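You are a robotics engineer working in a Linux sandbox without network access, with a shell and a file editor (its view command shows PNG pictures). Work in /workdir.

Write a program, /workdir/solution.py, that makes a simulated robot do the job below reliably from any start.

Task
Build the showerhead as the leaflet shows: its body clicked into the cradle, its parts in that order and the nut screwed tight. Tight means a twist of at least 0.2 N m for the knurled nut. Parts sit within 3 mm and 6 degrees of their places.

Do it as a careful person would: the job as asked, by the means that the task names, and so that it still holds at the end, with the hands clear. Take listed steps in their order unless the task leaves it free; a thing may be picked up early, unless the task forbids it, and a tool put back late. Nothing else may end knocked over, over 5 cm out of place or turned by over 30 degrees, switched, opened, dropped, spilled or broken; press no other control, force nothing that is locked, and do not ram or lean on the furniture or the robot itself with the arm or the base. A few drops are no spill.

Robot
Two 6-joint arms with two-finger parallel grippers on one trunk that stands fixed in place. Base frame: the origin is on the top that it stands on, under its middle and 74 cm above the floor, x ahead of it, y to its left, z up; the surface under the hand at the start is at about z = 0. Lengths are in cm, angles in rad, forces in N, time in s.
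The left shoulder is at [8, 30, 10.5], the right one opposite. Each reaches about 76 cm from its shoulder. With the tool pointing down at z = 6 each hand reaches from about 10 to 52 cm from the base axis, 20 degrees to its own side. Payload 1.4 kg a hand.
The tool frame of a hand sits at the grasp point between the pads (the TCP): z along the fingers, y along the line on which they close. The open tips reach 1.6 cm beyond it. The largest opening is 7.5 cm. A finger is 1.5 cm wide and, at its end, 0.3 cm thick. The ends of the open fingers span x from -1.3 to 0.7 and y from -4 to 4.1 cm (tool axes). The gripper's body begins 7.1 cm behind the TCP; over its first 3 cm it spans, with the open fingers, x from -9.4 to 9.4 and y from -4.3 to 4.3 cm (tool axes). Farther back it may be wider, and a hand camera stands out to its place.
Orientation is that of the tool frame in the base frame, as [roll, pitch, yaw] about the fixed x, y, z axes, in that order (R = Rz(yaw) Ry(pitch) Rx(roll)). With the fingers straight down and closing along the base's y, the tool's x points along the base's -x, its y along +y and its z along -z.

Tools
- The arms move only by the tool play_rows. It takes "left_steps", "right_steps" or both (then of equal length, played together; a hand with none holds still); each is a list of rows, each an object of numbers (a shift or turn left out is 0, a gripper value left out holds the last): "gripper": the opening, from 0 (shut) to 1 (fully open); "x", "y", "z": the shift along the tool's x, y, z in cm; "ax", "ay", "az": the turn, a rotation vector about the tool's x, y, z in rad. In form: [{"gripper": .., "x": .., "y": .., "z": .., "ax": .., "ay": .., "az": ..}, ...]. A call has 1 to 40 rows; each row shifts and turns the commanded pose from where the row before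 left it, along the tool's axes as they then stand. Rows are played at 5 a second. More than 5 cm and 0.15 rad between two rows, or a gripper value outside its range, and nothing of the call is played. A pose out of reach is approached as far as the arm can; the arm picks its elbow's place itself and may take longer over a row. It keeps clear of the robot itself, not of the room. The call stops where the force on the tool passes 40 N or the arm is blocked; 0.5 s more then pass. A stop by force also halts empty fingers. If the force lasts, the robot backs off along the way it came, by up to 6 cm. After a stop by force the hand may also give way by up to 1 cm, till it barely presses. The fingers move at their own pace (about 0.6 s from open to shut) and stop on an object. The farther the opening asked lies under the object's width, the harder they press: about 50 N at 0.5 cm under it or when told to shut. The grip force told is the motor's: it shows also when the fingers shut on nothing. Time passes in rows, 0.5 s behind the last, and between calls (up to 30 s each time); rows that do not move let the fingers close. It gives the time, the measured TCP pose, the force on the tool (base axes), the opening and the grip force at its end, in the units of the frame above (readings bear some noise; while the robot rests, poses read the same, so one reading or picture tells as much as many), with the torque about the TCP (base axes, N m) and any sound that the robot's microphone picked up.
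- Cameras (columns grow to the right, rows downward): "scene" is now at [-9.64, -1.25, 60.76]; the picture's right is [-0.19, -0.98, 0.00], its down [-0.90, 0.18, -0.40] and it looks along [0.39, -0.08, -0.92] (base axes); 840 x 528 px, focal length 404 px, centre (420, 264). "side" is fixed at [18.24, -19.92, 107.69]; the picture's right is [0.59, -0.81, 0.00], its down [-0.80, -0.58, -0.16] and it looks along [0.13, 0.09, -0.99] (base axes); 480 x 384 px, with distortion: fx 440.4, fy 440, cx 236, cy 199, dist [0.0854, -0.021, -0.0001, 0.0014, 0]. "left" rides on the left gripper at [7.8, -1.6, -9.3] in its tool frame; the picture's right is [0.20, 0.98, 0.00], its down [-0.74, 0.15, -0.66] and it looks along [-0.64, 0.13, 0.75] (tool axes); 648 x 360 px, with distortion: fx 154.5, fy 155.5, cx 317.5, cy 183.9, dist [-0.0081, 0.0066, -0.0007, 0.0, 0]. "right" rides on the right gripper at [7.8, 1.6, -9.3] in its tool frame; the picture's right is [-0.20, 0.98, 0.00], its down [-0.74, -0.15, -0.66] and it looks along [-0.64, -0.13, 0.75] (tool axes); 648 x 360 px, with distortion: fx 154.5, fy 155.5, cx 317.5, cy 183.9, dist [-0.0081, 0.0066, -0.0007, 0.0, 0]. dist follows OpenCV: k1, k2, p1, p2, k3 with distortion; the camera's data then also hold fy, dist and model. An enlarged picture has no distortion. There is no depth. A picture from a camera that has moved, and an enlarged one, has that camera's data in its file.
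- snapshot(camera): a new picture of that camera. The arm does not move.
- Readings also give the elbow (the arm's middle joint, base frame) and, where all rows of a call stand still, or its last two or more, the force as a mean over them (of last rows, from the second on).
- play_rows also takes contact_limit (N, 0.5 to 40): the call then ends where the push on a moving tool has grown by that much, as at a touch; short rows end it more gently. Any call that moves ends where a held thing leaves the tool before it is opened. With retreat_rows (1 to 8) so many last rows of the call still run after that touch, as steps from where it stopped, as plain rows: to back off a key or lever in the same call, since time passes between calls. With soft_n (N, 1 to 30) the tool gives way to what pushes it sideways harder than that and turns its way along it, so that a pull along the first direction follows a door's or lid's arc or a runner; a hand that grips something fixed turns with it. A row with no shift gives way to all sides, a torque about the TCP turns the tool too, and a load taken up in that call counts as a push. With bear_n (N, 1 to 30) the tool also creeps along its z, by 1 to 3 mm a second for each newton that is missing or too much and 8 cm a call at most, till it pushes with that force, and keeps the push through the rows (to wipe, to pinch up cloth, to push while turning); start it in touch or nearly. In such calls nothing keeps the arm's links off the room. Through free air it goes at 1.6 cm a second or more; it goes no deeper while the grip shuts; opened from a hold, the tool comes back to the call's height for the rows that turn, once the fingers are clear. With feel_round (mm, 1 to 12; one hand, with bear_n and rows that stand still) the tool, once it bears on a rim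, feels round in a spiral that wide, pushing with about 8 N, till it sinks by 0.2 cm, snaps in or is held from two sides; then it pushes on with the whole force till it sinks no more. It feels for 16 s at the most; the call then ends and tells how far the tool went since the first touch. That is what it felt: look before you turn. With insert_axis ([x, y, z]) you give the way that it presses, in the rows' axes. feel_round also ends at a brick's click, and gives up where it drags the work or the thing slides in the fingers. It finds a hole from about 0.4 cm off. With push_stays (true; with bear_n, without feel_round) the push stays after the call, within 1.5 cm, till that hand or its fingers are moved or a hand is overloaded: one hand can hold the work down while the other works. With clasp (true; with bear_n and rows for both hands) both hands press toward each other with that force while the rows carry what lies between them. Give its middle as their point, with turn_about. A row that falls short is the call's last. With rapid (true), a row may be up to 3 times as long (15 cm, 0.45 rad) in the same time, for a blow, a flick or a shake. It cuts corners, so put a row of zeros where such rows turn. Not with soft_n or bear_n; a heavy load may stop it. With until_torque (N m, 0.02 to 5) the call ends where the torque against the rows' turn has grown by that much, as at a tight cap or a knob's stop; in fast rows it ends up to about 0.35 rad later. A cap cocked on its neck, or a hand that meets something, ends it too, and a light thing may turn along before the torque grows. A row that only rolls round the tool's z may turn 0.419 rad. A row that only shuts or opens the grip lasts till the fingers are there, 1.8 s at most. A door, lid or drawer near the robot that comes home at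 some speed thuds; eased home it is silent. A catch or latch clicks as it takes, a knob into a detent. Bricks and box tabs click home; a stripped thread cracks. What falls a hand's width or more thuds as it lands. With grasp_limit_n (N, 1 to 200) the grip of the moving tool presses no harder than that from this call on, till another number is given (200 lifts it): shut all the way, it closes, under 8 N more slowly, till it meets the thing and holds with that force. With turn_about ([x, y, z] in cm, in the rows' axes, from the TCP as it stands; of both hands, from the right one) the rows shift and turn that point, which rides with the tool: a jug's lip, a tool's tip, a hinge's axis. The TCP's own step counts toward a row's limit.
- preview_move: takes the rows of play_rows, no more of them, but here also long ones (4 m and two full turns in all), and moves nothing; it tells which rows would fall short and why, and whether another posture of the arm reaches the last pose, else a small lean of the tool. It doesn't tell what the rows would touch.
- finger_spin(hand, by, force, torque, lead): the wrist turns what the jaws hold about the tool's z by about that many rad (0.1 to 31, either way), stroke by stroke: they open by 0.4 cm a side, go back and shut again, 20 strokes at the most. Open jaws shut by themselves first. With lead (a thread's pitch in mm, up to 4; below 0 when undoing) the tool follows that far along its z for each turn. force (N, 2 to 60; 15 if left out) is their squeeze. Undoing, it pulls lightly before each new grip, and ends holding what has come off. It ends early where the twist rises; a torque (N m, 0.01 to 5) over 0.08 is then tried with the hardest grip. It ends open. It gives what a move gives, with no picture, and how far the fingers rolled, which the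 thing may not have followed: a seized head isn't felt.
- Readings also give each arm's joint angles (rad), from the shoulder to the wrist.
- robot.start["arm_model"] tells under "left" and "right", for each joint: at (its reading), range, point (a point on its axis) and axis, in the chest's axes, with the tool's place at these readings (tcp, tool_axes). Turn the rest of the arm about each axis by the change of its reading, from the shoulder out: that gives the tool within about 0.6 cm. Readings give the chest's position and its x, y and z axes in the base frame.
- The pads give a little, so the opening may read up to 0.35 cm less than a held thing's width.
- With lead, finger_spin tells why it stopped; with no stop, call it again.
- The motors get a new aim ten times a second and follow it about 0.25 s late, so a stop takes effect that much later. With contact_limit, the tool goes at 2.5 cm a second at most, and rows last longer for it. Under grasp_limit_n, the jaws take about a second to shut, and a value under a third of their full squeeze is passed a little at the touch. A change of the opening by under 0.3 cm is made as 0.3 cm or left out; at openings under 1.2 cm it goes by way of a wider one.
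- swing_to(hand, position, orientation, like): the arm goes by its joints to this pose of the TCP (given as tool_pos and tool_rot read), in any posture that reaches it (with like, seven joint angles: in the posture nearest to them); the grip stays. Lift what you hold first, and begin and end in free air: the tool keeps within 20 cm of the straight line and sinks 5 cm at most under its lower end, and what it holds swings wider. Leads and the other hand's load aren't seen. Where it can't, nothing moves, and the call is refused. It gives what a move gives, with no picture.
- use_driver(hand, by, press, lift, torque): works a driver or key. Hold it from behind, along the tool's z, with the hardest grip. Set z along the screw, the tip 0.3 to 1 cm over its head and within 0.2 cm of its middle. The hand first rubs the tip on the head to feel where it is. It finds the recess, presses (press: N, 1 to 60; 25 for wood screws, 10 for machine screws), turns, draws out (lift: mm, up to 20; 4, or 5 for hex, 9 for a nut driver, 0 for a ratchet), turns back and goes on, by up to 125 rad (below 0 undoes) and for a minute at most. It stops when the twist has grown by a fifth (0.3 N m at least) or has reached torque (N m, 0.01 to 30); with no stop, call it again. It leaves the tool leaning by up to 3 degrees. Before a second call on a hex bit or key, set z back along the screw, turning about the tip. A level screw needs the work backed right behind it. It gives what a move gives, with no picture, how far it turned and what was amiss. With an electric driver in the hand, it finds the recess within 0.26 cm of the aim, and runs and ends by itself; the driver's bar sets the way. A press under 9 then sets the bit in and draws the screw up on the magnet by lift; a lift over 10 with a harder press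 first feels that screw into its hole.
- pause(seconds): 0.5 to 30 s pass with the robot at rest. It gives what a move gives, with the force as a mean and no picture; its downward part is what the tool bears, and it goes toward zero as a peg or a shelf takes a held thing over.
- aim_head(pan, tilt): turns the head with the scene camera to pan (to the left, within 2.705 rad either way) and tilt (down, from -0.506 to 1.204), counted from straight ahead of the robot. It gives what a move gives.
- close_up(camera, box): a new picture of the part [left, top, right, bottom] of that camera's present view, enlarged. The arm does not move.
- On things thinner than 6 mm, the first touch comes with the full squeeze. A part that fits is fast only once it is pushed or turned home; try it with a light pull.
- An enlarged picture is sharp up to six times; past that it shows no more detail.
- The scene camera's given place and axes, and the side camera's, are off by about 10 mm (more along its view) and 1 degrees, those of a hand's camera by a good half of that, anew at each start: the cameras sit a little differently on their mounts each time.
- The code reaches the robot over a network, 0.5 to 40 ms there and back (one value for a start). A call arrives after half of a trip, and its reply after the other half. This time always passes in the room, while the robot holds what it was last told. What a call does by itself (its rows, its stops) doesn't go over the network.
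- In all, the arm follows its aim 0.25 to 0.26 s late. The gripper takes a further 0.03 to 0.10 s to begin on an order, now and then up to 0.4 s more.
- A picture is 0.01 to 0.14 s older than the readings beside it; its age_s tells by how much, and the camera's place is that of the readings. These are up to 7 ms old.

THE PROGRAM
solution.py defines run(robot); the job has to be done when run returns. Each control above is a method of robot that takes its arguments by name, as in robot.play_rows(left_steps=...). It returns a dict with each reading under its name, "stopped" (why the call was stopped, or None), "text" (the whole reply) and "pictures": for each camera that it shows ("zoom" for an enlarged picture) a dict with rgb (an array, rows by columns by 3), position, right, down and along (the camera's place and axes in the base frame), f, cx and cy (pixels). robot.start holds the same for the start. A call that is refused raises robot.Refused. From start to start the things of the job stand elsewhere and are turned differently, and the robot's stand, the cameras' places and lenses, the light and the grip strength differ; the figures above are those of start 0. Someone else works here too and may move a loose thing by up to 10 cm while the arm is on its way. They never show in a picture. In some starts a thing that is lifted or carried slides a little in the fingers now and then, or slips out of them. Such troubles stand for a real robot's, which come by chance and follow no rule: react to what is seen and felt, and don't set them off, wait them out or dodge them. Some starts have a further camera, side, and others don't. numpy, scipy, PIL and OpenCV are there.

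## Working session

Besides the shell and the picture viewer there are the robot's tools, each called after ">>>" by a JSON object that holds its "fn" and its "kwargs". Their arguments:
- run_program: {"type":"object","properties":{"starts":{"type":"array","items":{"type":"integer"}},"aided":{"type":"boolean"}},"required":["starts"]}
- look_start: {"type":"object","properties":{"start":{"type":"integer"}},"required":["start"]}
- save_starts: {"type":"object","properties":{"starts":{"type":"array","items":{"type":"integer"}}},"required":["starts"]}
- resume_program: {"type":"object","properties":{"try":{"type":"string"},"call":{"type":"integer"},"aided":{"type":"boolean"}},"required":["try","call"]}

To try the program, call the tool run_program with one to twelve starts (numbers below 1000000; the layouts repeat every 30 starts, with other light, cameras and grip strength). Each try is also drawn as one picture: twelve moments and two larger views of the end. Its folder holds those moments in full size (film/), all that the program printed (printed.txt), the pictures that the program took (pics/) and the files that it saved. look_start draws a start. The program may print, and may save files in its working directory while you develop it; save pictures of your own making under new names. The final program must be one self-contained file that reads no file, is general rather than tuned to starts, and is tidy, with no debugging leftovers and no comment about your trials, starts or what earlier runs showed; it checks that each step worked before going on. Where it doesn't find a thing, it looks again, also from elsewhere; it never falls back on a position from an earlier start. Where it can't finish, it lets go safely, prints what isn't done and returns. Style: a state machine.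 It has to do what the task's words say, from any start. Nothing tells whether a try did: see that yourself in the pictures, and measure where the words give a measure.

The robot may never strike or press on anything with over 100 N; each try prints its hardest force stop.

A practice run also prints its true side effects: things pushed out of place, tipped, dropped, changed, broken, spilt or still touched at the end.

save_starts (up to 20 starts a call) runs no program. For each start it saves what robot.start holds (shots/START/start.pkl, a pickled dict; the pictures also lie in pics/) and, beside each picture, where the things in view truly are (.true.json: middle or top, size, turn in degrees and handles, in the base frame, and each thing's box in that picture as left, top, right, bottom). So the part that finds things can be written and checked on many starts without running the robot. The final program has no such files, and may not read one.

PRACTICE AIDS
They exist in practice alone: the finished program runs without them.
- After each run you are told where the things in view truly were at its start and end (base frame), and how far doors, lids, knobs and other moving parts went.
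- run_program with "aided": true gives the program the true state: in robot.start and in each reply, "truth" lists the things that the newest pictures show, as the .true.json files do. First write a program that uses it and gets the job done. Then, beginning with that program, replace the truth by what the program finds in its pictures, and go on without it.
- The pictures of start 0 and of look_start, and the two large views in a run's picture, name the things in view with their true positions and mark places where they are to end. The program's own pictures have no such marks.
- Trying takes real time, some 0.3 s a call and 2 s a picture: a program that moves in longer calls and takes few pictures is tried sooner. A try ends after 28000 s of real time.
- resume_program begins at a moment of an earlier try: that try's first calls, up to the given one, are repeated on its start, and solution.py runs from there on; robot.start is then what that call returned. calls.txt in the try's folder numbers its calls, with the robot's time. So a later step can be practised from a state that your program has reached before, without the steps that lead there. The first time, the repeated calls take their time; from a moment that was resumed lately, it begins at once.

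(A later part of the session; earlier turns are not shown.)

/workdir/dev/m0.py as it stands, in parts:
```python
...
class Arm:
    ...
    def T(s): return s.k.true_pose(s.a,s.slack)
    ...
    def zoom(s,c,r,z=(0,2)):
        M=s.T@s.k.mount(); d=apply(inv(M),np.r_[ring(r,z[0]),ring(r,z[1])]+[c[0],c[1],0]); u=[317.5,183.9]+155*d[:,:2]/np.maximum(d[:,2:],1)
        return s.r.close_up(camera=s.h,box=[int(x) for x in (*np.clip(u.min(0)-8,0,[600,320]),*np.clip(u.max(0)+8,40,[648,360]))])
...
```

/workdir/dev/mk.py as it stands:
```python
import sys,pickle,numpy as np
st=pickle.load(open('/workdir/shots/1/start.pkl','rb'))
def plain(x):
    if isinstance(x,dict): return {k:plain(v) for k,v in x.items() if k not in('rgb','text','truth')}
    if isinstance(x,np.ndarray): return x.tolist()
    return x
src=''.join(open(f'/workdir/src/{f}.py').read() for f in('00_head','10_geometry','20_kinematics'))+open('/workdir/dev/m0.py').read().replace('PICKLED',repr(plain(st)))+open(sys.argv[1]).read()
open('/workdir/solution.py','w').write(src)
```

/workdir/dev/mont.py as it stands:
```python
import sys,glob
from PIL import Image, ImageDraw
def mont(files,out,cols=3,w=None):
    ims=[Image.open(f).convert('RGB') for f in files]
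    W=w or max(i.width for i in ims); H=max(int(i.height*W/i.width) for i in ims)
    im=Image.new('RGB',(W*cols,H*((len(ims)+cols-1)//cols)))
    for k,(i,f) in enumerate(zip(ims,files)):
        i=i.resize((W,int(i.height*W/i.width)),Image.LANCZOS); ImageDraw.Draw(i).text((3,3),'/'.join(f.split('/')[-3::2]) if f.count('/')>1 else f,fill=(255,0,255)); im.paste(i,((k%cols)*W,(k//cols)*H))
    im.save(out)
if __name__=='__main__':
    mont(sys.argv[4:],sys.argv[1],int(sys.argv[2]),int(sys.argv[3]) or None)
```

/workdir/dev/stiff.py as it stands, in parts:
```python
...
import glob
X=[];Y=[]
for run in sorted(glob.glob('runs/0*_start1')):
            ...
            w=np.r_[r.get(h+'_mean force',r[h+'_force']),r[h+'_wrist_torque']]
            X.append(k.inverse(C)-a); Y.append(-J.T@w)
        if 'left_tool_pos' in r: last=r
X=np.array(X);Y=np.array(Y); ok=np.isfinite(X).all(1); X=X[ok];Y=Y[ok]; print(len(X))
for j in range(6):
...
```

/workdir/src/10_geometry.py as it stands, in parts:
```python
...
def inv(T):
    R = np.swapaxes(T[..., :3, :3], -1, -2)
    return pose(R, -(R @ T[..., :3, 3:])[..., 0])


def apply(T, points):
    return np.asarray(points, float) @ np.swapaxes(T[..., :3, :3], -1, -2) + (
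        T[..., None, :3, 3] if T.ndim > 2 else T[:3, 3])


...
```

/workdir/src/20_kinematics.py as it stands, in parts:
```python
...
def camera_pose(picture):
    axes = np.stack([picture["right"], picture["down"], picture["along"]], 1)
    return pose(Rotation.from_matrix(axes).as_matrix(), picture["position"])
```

```bash
cd /workdir; cat >> dev/stiff.py <<'E'
print('---')
i=np.argsort(-abs(Y[:,2]))[:14]
for x,y in zip(X[i],Y[i]): print((x*1e3).round(0),y.round(2))
print('---')
for x,y in zip(X[::40],Y[::40]): print((x*1e3).round(0),y.round(2))
E
python dev/stiff.py | tail -36; grep -h "F \[" runs/012_start1/printed.txt | cut -c1-220 | tail -22
```

```text
5 [4.603 0.008] 0.03523558605243084 [-0.091 -0.085 -0.066 -0.063 -0.063 -0.058] [-0.6   -0.524 -0.269 -0.208 -0.51  -0.267]
---
[  -2.   77.   66. -101.   -1.   -7.] [-0.26  7.01  5.43 -0.2   0.04 -0.04]
[ -1.  64.  65. -93.  -1.  -6.] [-0.08  6.5   5.23 -0.01  0.11  0.01]
[  1.  53.  50. -65.  12.  12.] [ 0.29  6.49  5.1   1.16 -0.06 -0.04]
[ -2.  52.  62. -84.  -1.  -6.] [-0.13  5.73  4.87  0.23  0.07 -0.04]
[ -2.  41.  57. -73.  -1.  -6.] [-0.24  5.14  4.68  0.53 -0.02 -0.01]
[  0.  42.  48. -60.  10.   5.] [ 0.21  5.64  4.59  1.15 -0.   -0.08]
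[ -1.  39.  47. -60.   2.   8.] [-0.09  4.72  4.52  0.63  0.    0.07]
[ -0.  31.  49. -59.  15.  10.] [ 0.19  5.3   4.47  1.29  0.11 -0.11]
[ -1.  43.  42. -57.  10.   3.] [-0.12  4.7   4.45  0.61  0.05 -0.  ]
[  2.  32.  32. -42.  17.  11.] [ 0.26  4.78  4.43  1.51  0.13 -0.1 ]
[ -1.  41.  44. -57.   1.   0.] [ 0.11  4.72  4.4   0.54  0.11 -0.05]
[ -1.  35.  43. -53.   1.   0.] [ 0.06  4.38  4.3   0.71 -0.01  0.01]
[ -1.  35.  43. -54.   2.   8.] [-0.11  4.35  4.26  0.71 -0.01  0.09]
[ -2.  30.  52. -63.  -1.  -6.] [-0.23  4.44  4.25  0.64  0.   -0.05]
---
[-0. -0.  1. -0.  2.  0.] [-0.05  0.02 -0.04 -0.05 -0.02  0.01]
[ -7.  -2. -14.  10.  13.  11.] [-0.21 -0.99 -1.63 -0.66 -0.13  0.08]
[  3. -15.  14. -12. -12. -10.] [-0.02  0.5   1.84  1.15  0.1   0.1 ]
[ -9. -11. -18. -20. -21. -13.] [-0.37 -0.82 -1.04 -0.33 -0.33 -0.07]
[ -4. -21.   5. -67.  11.  -0.] [-0.23  0.51  1.68  1.06 -0.05 -0.03]
[  1. -18. -14.   7.  -7.   5.] [-0.01 -0.61 -0.54  0.05 -0.05  0.07]
[  6.  15.  24. -26. -20. -10.] [ 0.13  1.71  1.36  0.25  0.13 -0.12]
[  6. -29.  17. -16.  21.  15.] [ 0.53  0.89  2.81  2.15  0.25 -0.18]
[  1.  24. -15. -10.   8.   3.] [-0.09 -1.18 -3.13 -2.56  0.01  0.03]
[ -3.  26. -25. -11.   6.   9.] [-0.17 -1.27 -2.91 -2.47 -0.07  0.08]
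[ -1.  27.  50. -56.  15. -13.] [ 0.23  4.11  4.11  0.71  0.09 -0.02]
[ -2.  31. -10.  -6.  -3.   6.] [-0.15 -0.23 -2.22 -2.   -0.12 -0.  ]
[  1. -15. -19.  14.   0.  -7.] [ 0.07 -0.96 -0.92 -0.    0.03 -0.08]
[ -2. -17. -16.  -8.   5.   4.] [-0.11 -0.61 -0.12  0.32 -0.01  0.03]
[  3.  13. -20.  14.  -4.  -5.] [ 0.1  -0.84 -1.98 -1.29  0.04 -0.  ]
[  2.  -6. -24.  16.   1.  -5.] [ 0.   -1.06 -1.26 -0.33  0.04 -0.08]
[  6.  13. -18.  12.  14.  -7.] [ 0.21 -1.05 -2.37 -1.63  0.27 -0.21]
[  6. -24.  16. -13.   2.  13.] [-0.09  0.63  2.25  1.59  0.24 -0.27]
[ -4. -26.  23. -17.   1. -20.] [-0.01  0.86  2.2   1.54 -0.14  0.15]
z 4.0 t 27.1 T [30.956  7.827  9.289] F [5.36, 5.49, 1.44] M [0.0, 0.1, 0.04] w 0.87 53.5 lag [  4.2 -21.8  14.2 -18.4 -15.6  -8.8]
z 3.5 t 28.6 T [30.854  7.671  8.693] F [5.13, 6.05, 1.49] M [0.04, 0.15, -0.07] w 0.87 54.0 lag [  3.8 -23.8  14.7 -26.5 -15.2  12.4]
z 3.0 t 30.2 T [30.846  7.655  8.282] F [5.45, 6.48, 2.42] M [0.03, 0.12, -0.04] w 0.87 53.9 lag [  3.8 -24.1  19.  -31.2 -14.6   4.6]
z 2.5 t 31.8 T [30.879  7.67   7.775] F [4.89, 5.91, 1.65] M [0.0, 0.11, 0.02] w 0.87 54.7 lag [  3.9 -23.1  16.7 -27.7 -13.1   5.3]
z 2.0 t 33.4 T [30.887  7.679  7.242] F [5.87, 7.72, 2.25] M [-0.25, 0.11, -0.06] w 0.87 53.9 lag [  4.7 -25.   18.4 -28.9  -2.7   9.6]
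z 1.6 t 35.0 T [30.946  7.645  6.998] F [5.34, 7.06, 2.57] M [-0.22, 0.11, 0.04] w 0.87 54.0 lag [  4.3 -23.7  22.7 -32.8  -9.3  -7.3]
z 1.2 t 36.6 T [30.939  7.718  6.766] F [5.95, 7.99, 4.44] M [-0.26, -0.01, -0.14] w 0.87 53.5 lag [  3.6 -22.7  27.5 -35.6  16.7  13.5]
z 0.8 t 38.4 T [30.938  7.719  6.742] F [6.02, 7.86, 5.73] M [-0.31, 0.1, -0.13] w 0.87 54.1 lag [  3.6 -14.7  29.5 -39.   16.7  12.7]
z 0.4 t 40.4 T [30.909  7.769  6.655] F [4.02, 5.03, 11.32] M [-0.37, 0.07, -0.04] w 0.87 53.8 lag [  2.3  31.9  33.1 -42.8  16.7  11.3]
z 0.0 t 42.5 T [30.908  7.783  6.633] F [3.14, 3.9, 12.38] M [-0.29, -0.01, -0.01] w 0.87 54.3 lag [  0.1  31.3  49.3 -59.7  14.9   9.5]
z -0.5 t 44.9 T [30.91   7.779  6.612] F [2.97, 3.49, 13.41] M [-0.29, 0.14, 0.01] w 0.91 54.4 lag [  0.3  43.4  47.6 -60.6  10.3   5.2]
z -1.0 t 47.7 T [30.902  7.793  6.587] F [2.89, 3.13, 15.42] M [-0.25, 0.19, -0.01] w 0.91 54.1 lag [  1.3  53.   50.1 -65.6  12.2  11.2]
```

```bash
cd /workdir; cat > dev/stiff2.py <<'E'
exec(open('dev/stiff.py').read().split("X=np.array(X)")[0].replace("X=[];Y=[]","X=[];Y=[];W=[];JJ=[];AA=[]").replace("Y.append(-J.T@w)","Y.append(-J.T@w); W.append(w); JJ.append(J); AA.append(a)"))
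X,Y,W,JJ,AA=map(np.array,(X,Y,W,JJ,AA)); ok=np.isfinite(X).all(1); X,Y,W,JJ,AA=[v[ok] for v in(X,Y,W,JJ,AA)]
def rob(A,y):
    w=np.ones(len(A))
    for _ in range(15):
        c=np.linalg.lstsq(A*w[:,None],y*w,rcond=None)[0]; e=y-A@c; w=1/np.sqrt(1+(e/(2*np.median(abs(e))))**2)
    return c,np.median(abs(e))
for j in range(6): print(j,*rob(np.c_[X,np.ones(len(X))],Y[:,j]))
# F from position Jacobian alone
K=np.ones(6)
B=np.linalg.pinv(np.swapaxes(JJ[:,:3],1,2))  # F = -B tau
A=(-B*X[:,None,:]).reshape(-1,6); print('pos only',*rob(A,W[:,:3].ravel()))
B=np.linalg.inv(np.swapaxes(JJ,1,2)); A=(-B*X[:,None,:]); print('full F',*rob(A[:,:3].reshape(-1,6),W[:,:3].ravel())); print('full M',*rob(A[:,3:].reshape(-1,6),W[:,3:].ravel()))
E
python dev/stiff2.py
```

```text
0 [32.653 -0.112 -0.33  -0.049  2.501 -2.679 -0.019] 0.0824926705828294
1 [ -3.44   15.033  50.437 -14.524   7.635  -6.879  -0.038] 0.24834592382098986
2 [ -1.341 -23.227  87.555  -8.957   1.117  -2.422  -0.052] 0.3719453441032842
3 [  0.019 -35.759  44.937   1.708  -3.558   4.973  -0.078] 0.2530159095804292
4 [19.893 -0.128  0.437 -0.282  5.556 -1.524 -0.003] 0.04068169342747842
5 [-5.838  0.359 -0.047  0.24   0.077  4.295  0.   ] 0.03244443432844084
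pos only [ 50.106  34.971 163.779  42.148  -9.73  -47.933] 1.2224882433566493
full F [37.892 35.732 36.45   3.414  3.294  3.917] 0.6754725348692374
full M [ 0.017  0.251 -0.072  2.376  3.997  4.511] 0.026067105072539096
```

```bash
cd /workdir; python dev/mont.py tmp/a.png 4 480 $(ls runs/009_start1/pics/*zoom.png | head -24); ls runs/009_start1/pics/*zoom.png | wc -l; python dev/mont.py tmp/b.png 4 480 $(ls runs/011_start1/pics/*zoom.png | tail -8) $(ls runs/012_start1/pics/*zoom.png | tail -8)
```

```text
63
```

View /workdir/tmp/a.png

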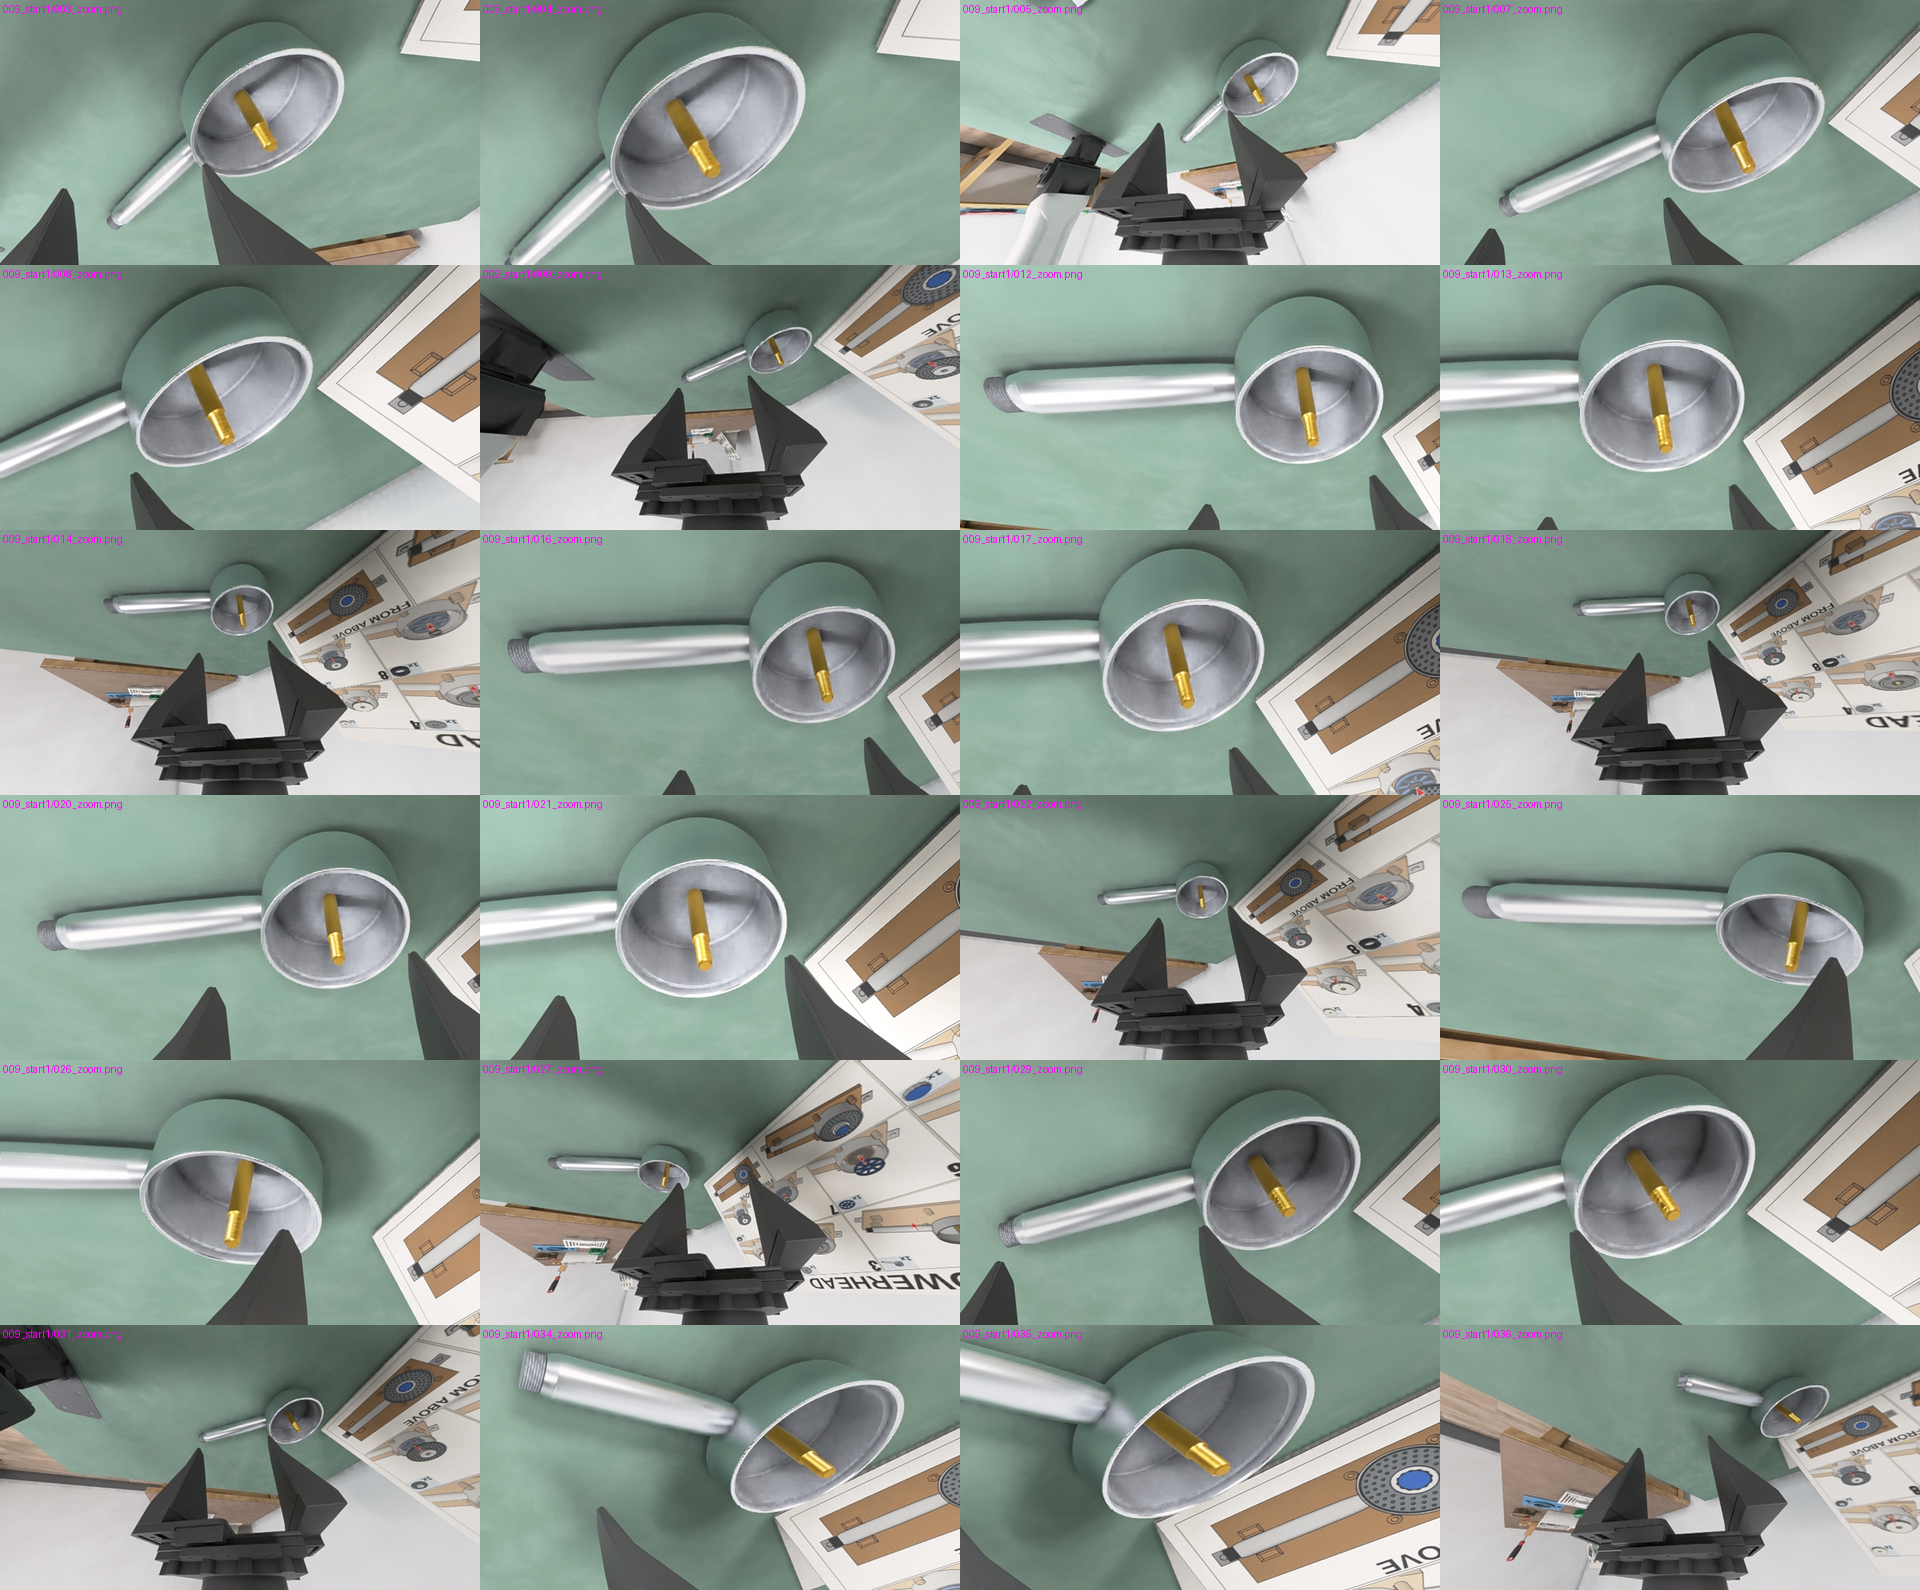

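View /workdir/tmp/b.png

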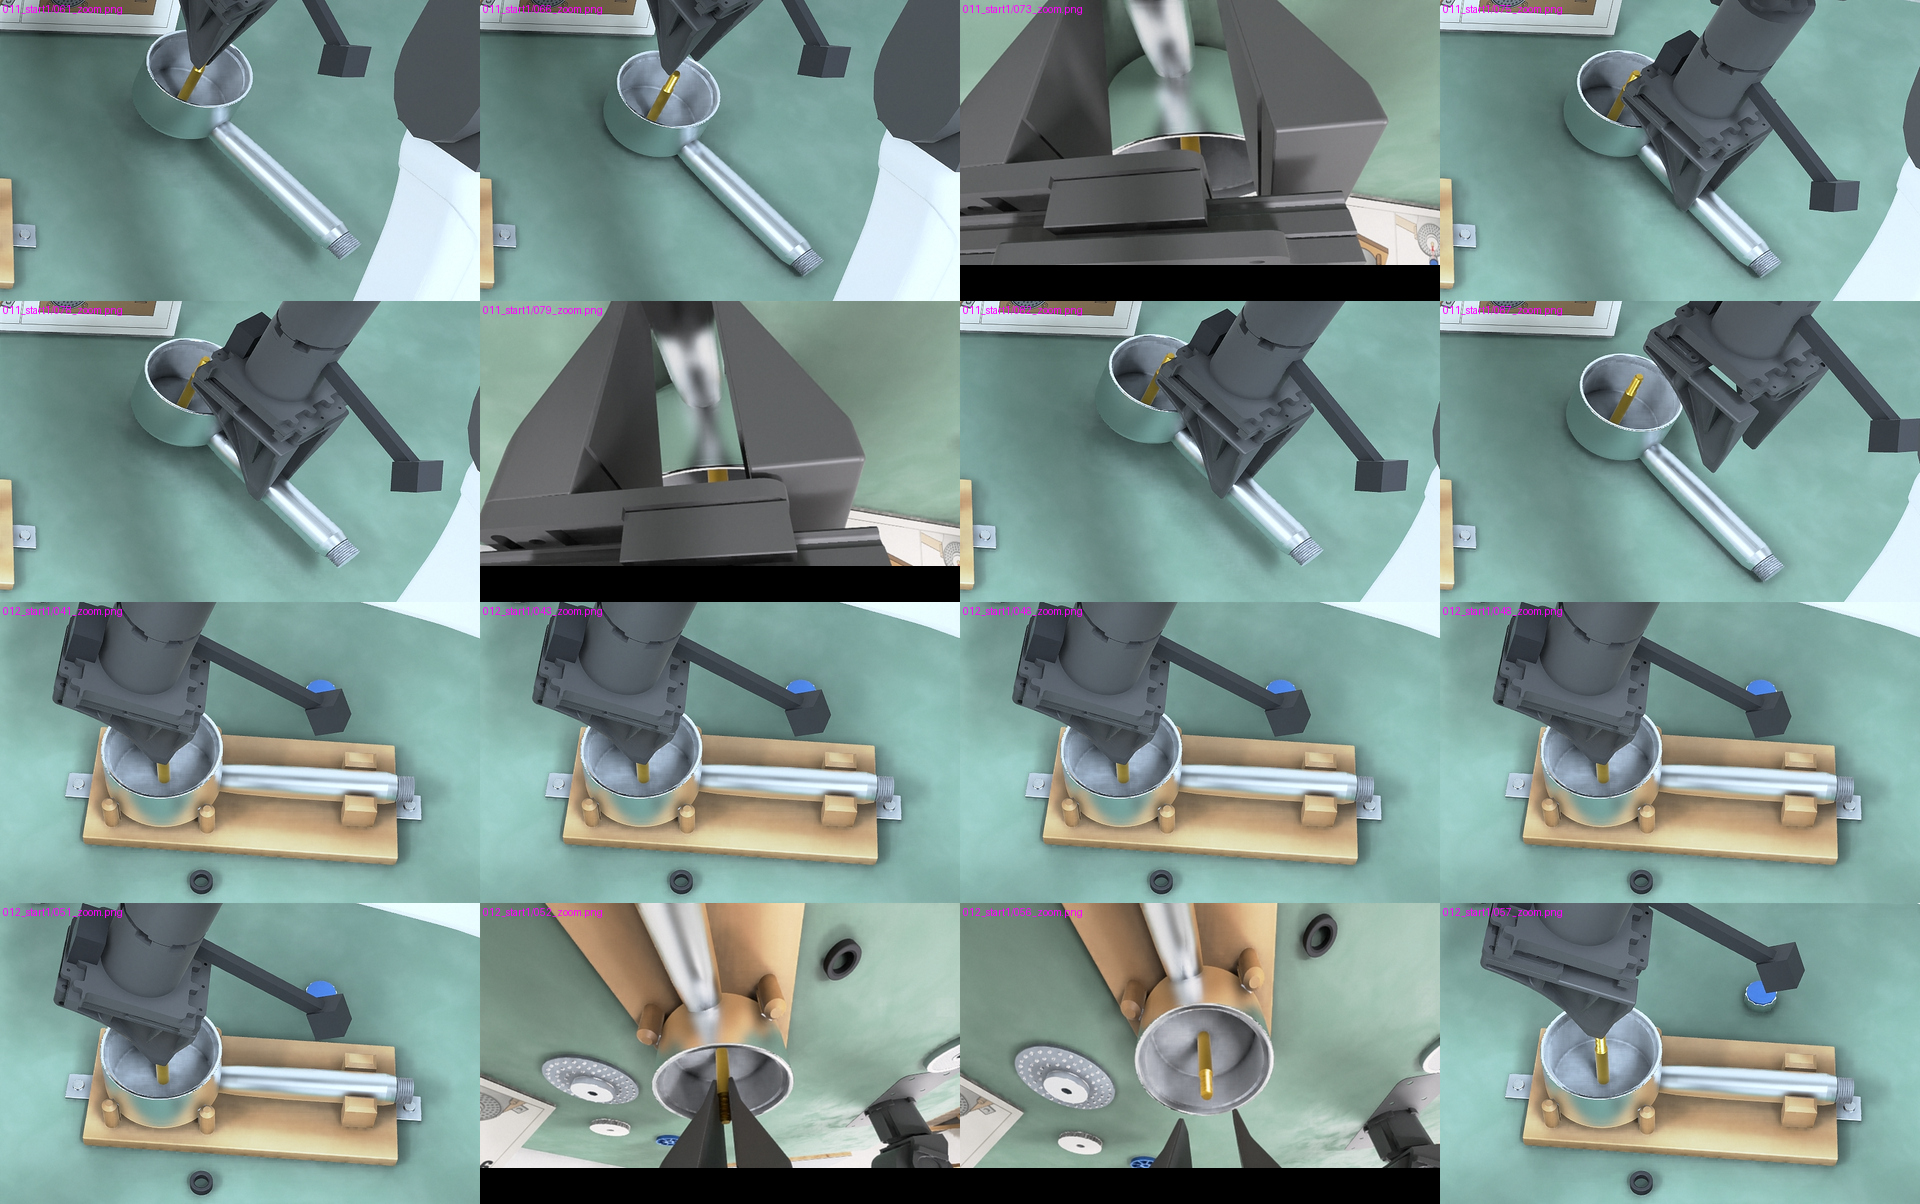

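```bash
cd /workdir; python dev/mont.py tmp/a.png 5 384 $(ls runs/009_start1/pics/*zoom.png | tail -n +34 | head -30); python - <<'E'
import glob,json,sys
sys.path.insert(0,'dev')
from mont import mont
F=[]
for r in('019',):
    for f in sorted(glob.glob(f'runs/{r}_start1/pics/*zoom.png')):
        j=json.load(open(f[:-4]+'.json'))
        if j['position'][2]<45: F.append(f)
print(len(F)); mont(F[-25:],'tmp/b.png',5,384)
E
```

```text
6
```

View /workdir/tmp/a.png

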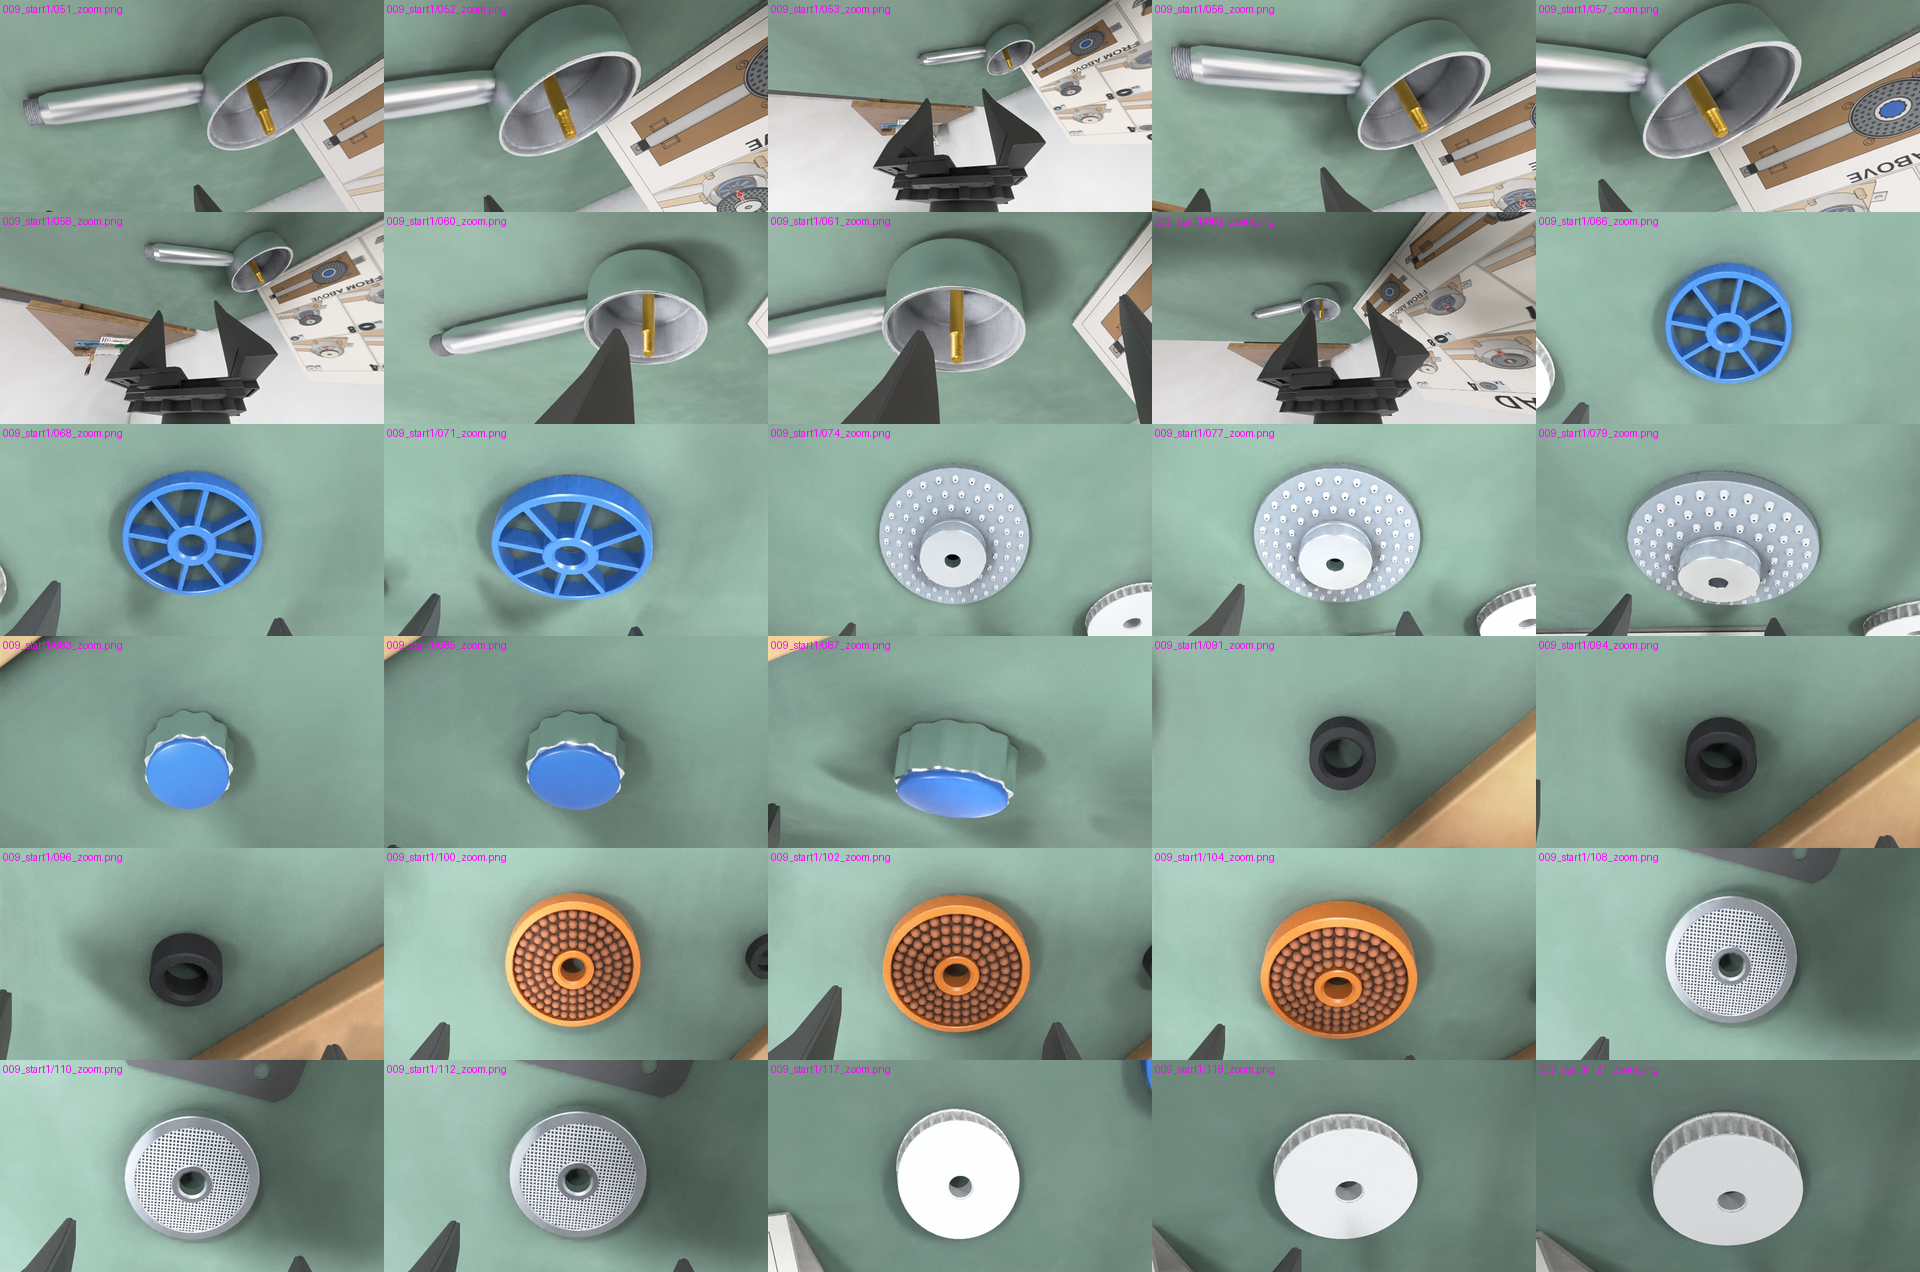

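View /workdir/tmp/b.png

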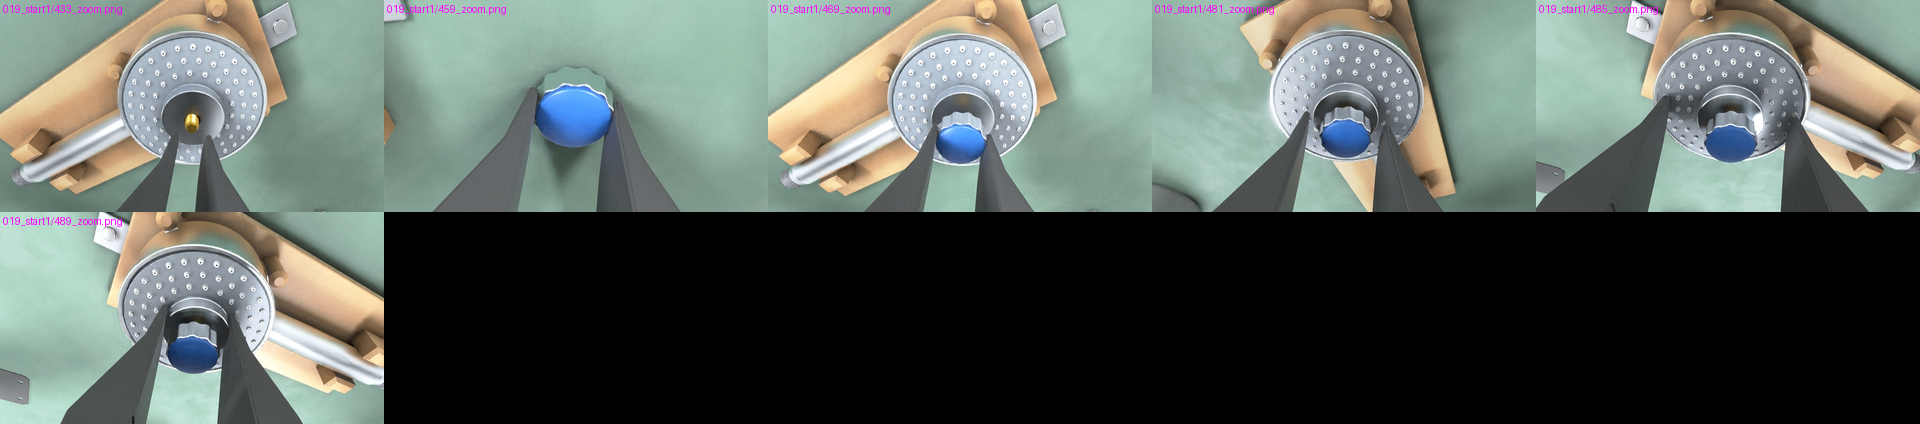

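```bash
cd /workdir; cat > dev/e15.py <<'E'
def go(robot):
    for pan in (0,-1.2,1.2,-2.4,2.4):
        robot.aim_head(pan=pan,tilt=1.1)
        r=robot.close_up(camera='scene',box=[0,0,840,528]); p=r['pictures']['zoom']; T=camera_pose(p)
        if abs(pan)>2: continue
        for t in r['truth']:
            if 'leaflet' in t['name']: continue
            c=apply(inv(T),t['centre']); u=np.array([p['cx'],p['cy']])+p['f']*c[:2]/c[2]
            if abs(np.arctan2(t['centre'][1],t['centre'][0]+10)-pan)>.6: continue
            w=max(70,p['f']/c[2]*(17 if 'body' in t['name'] else 7)); h=w*528/840 if 'body' not in t['name'] else w
            robot.close_up(camera='scene',box=[int(x) for x in np.clip([u[0]-w,u[1]-h,u[0]+w,u[1]+h],0,[840,528,840,528])])
E
python dev/mk.py dev/e15.py
```

```text
(no output)
```

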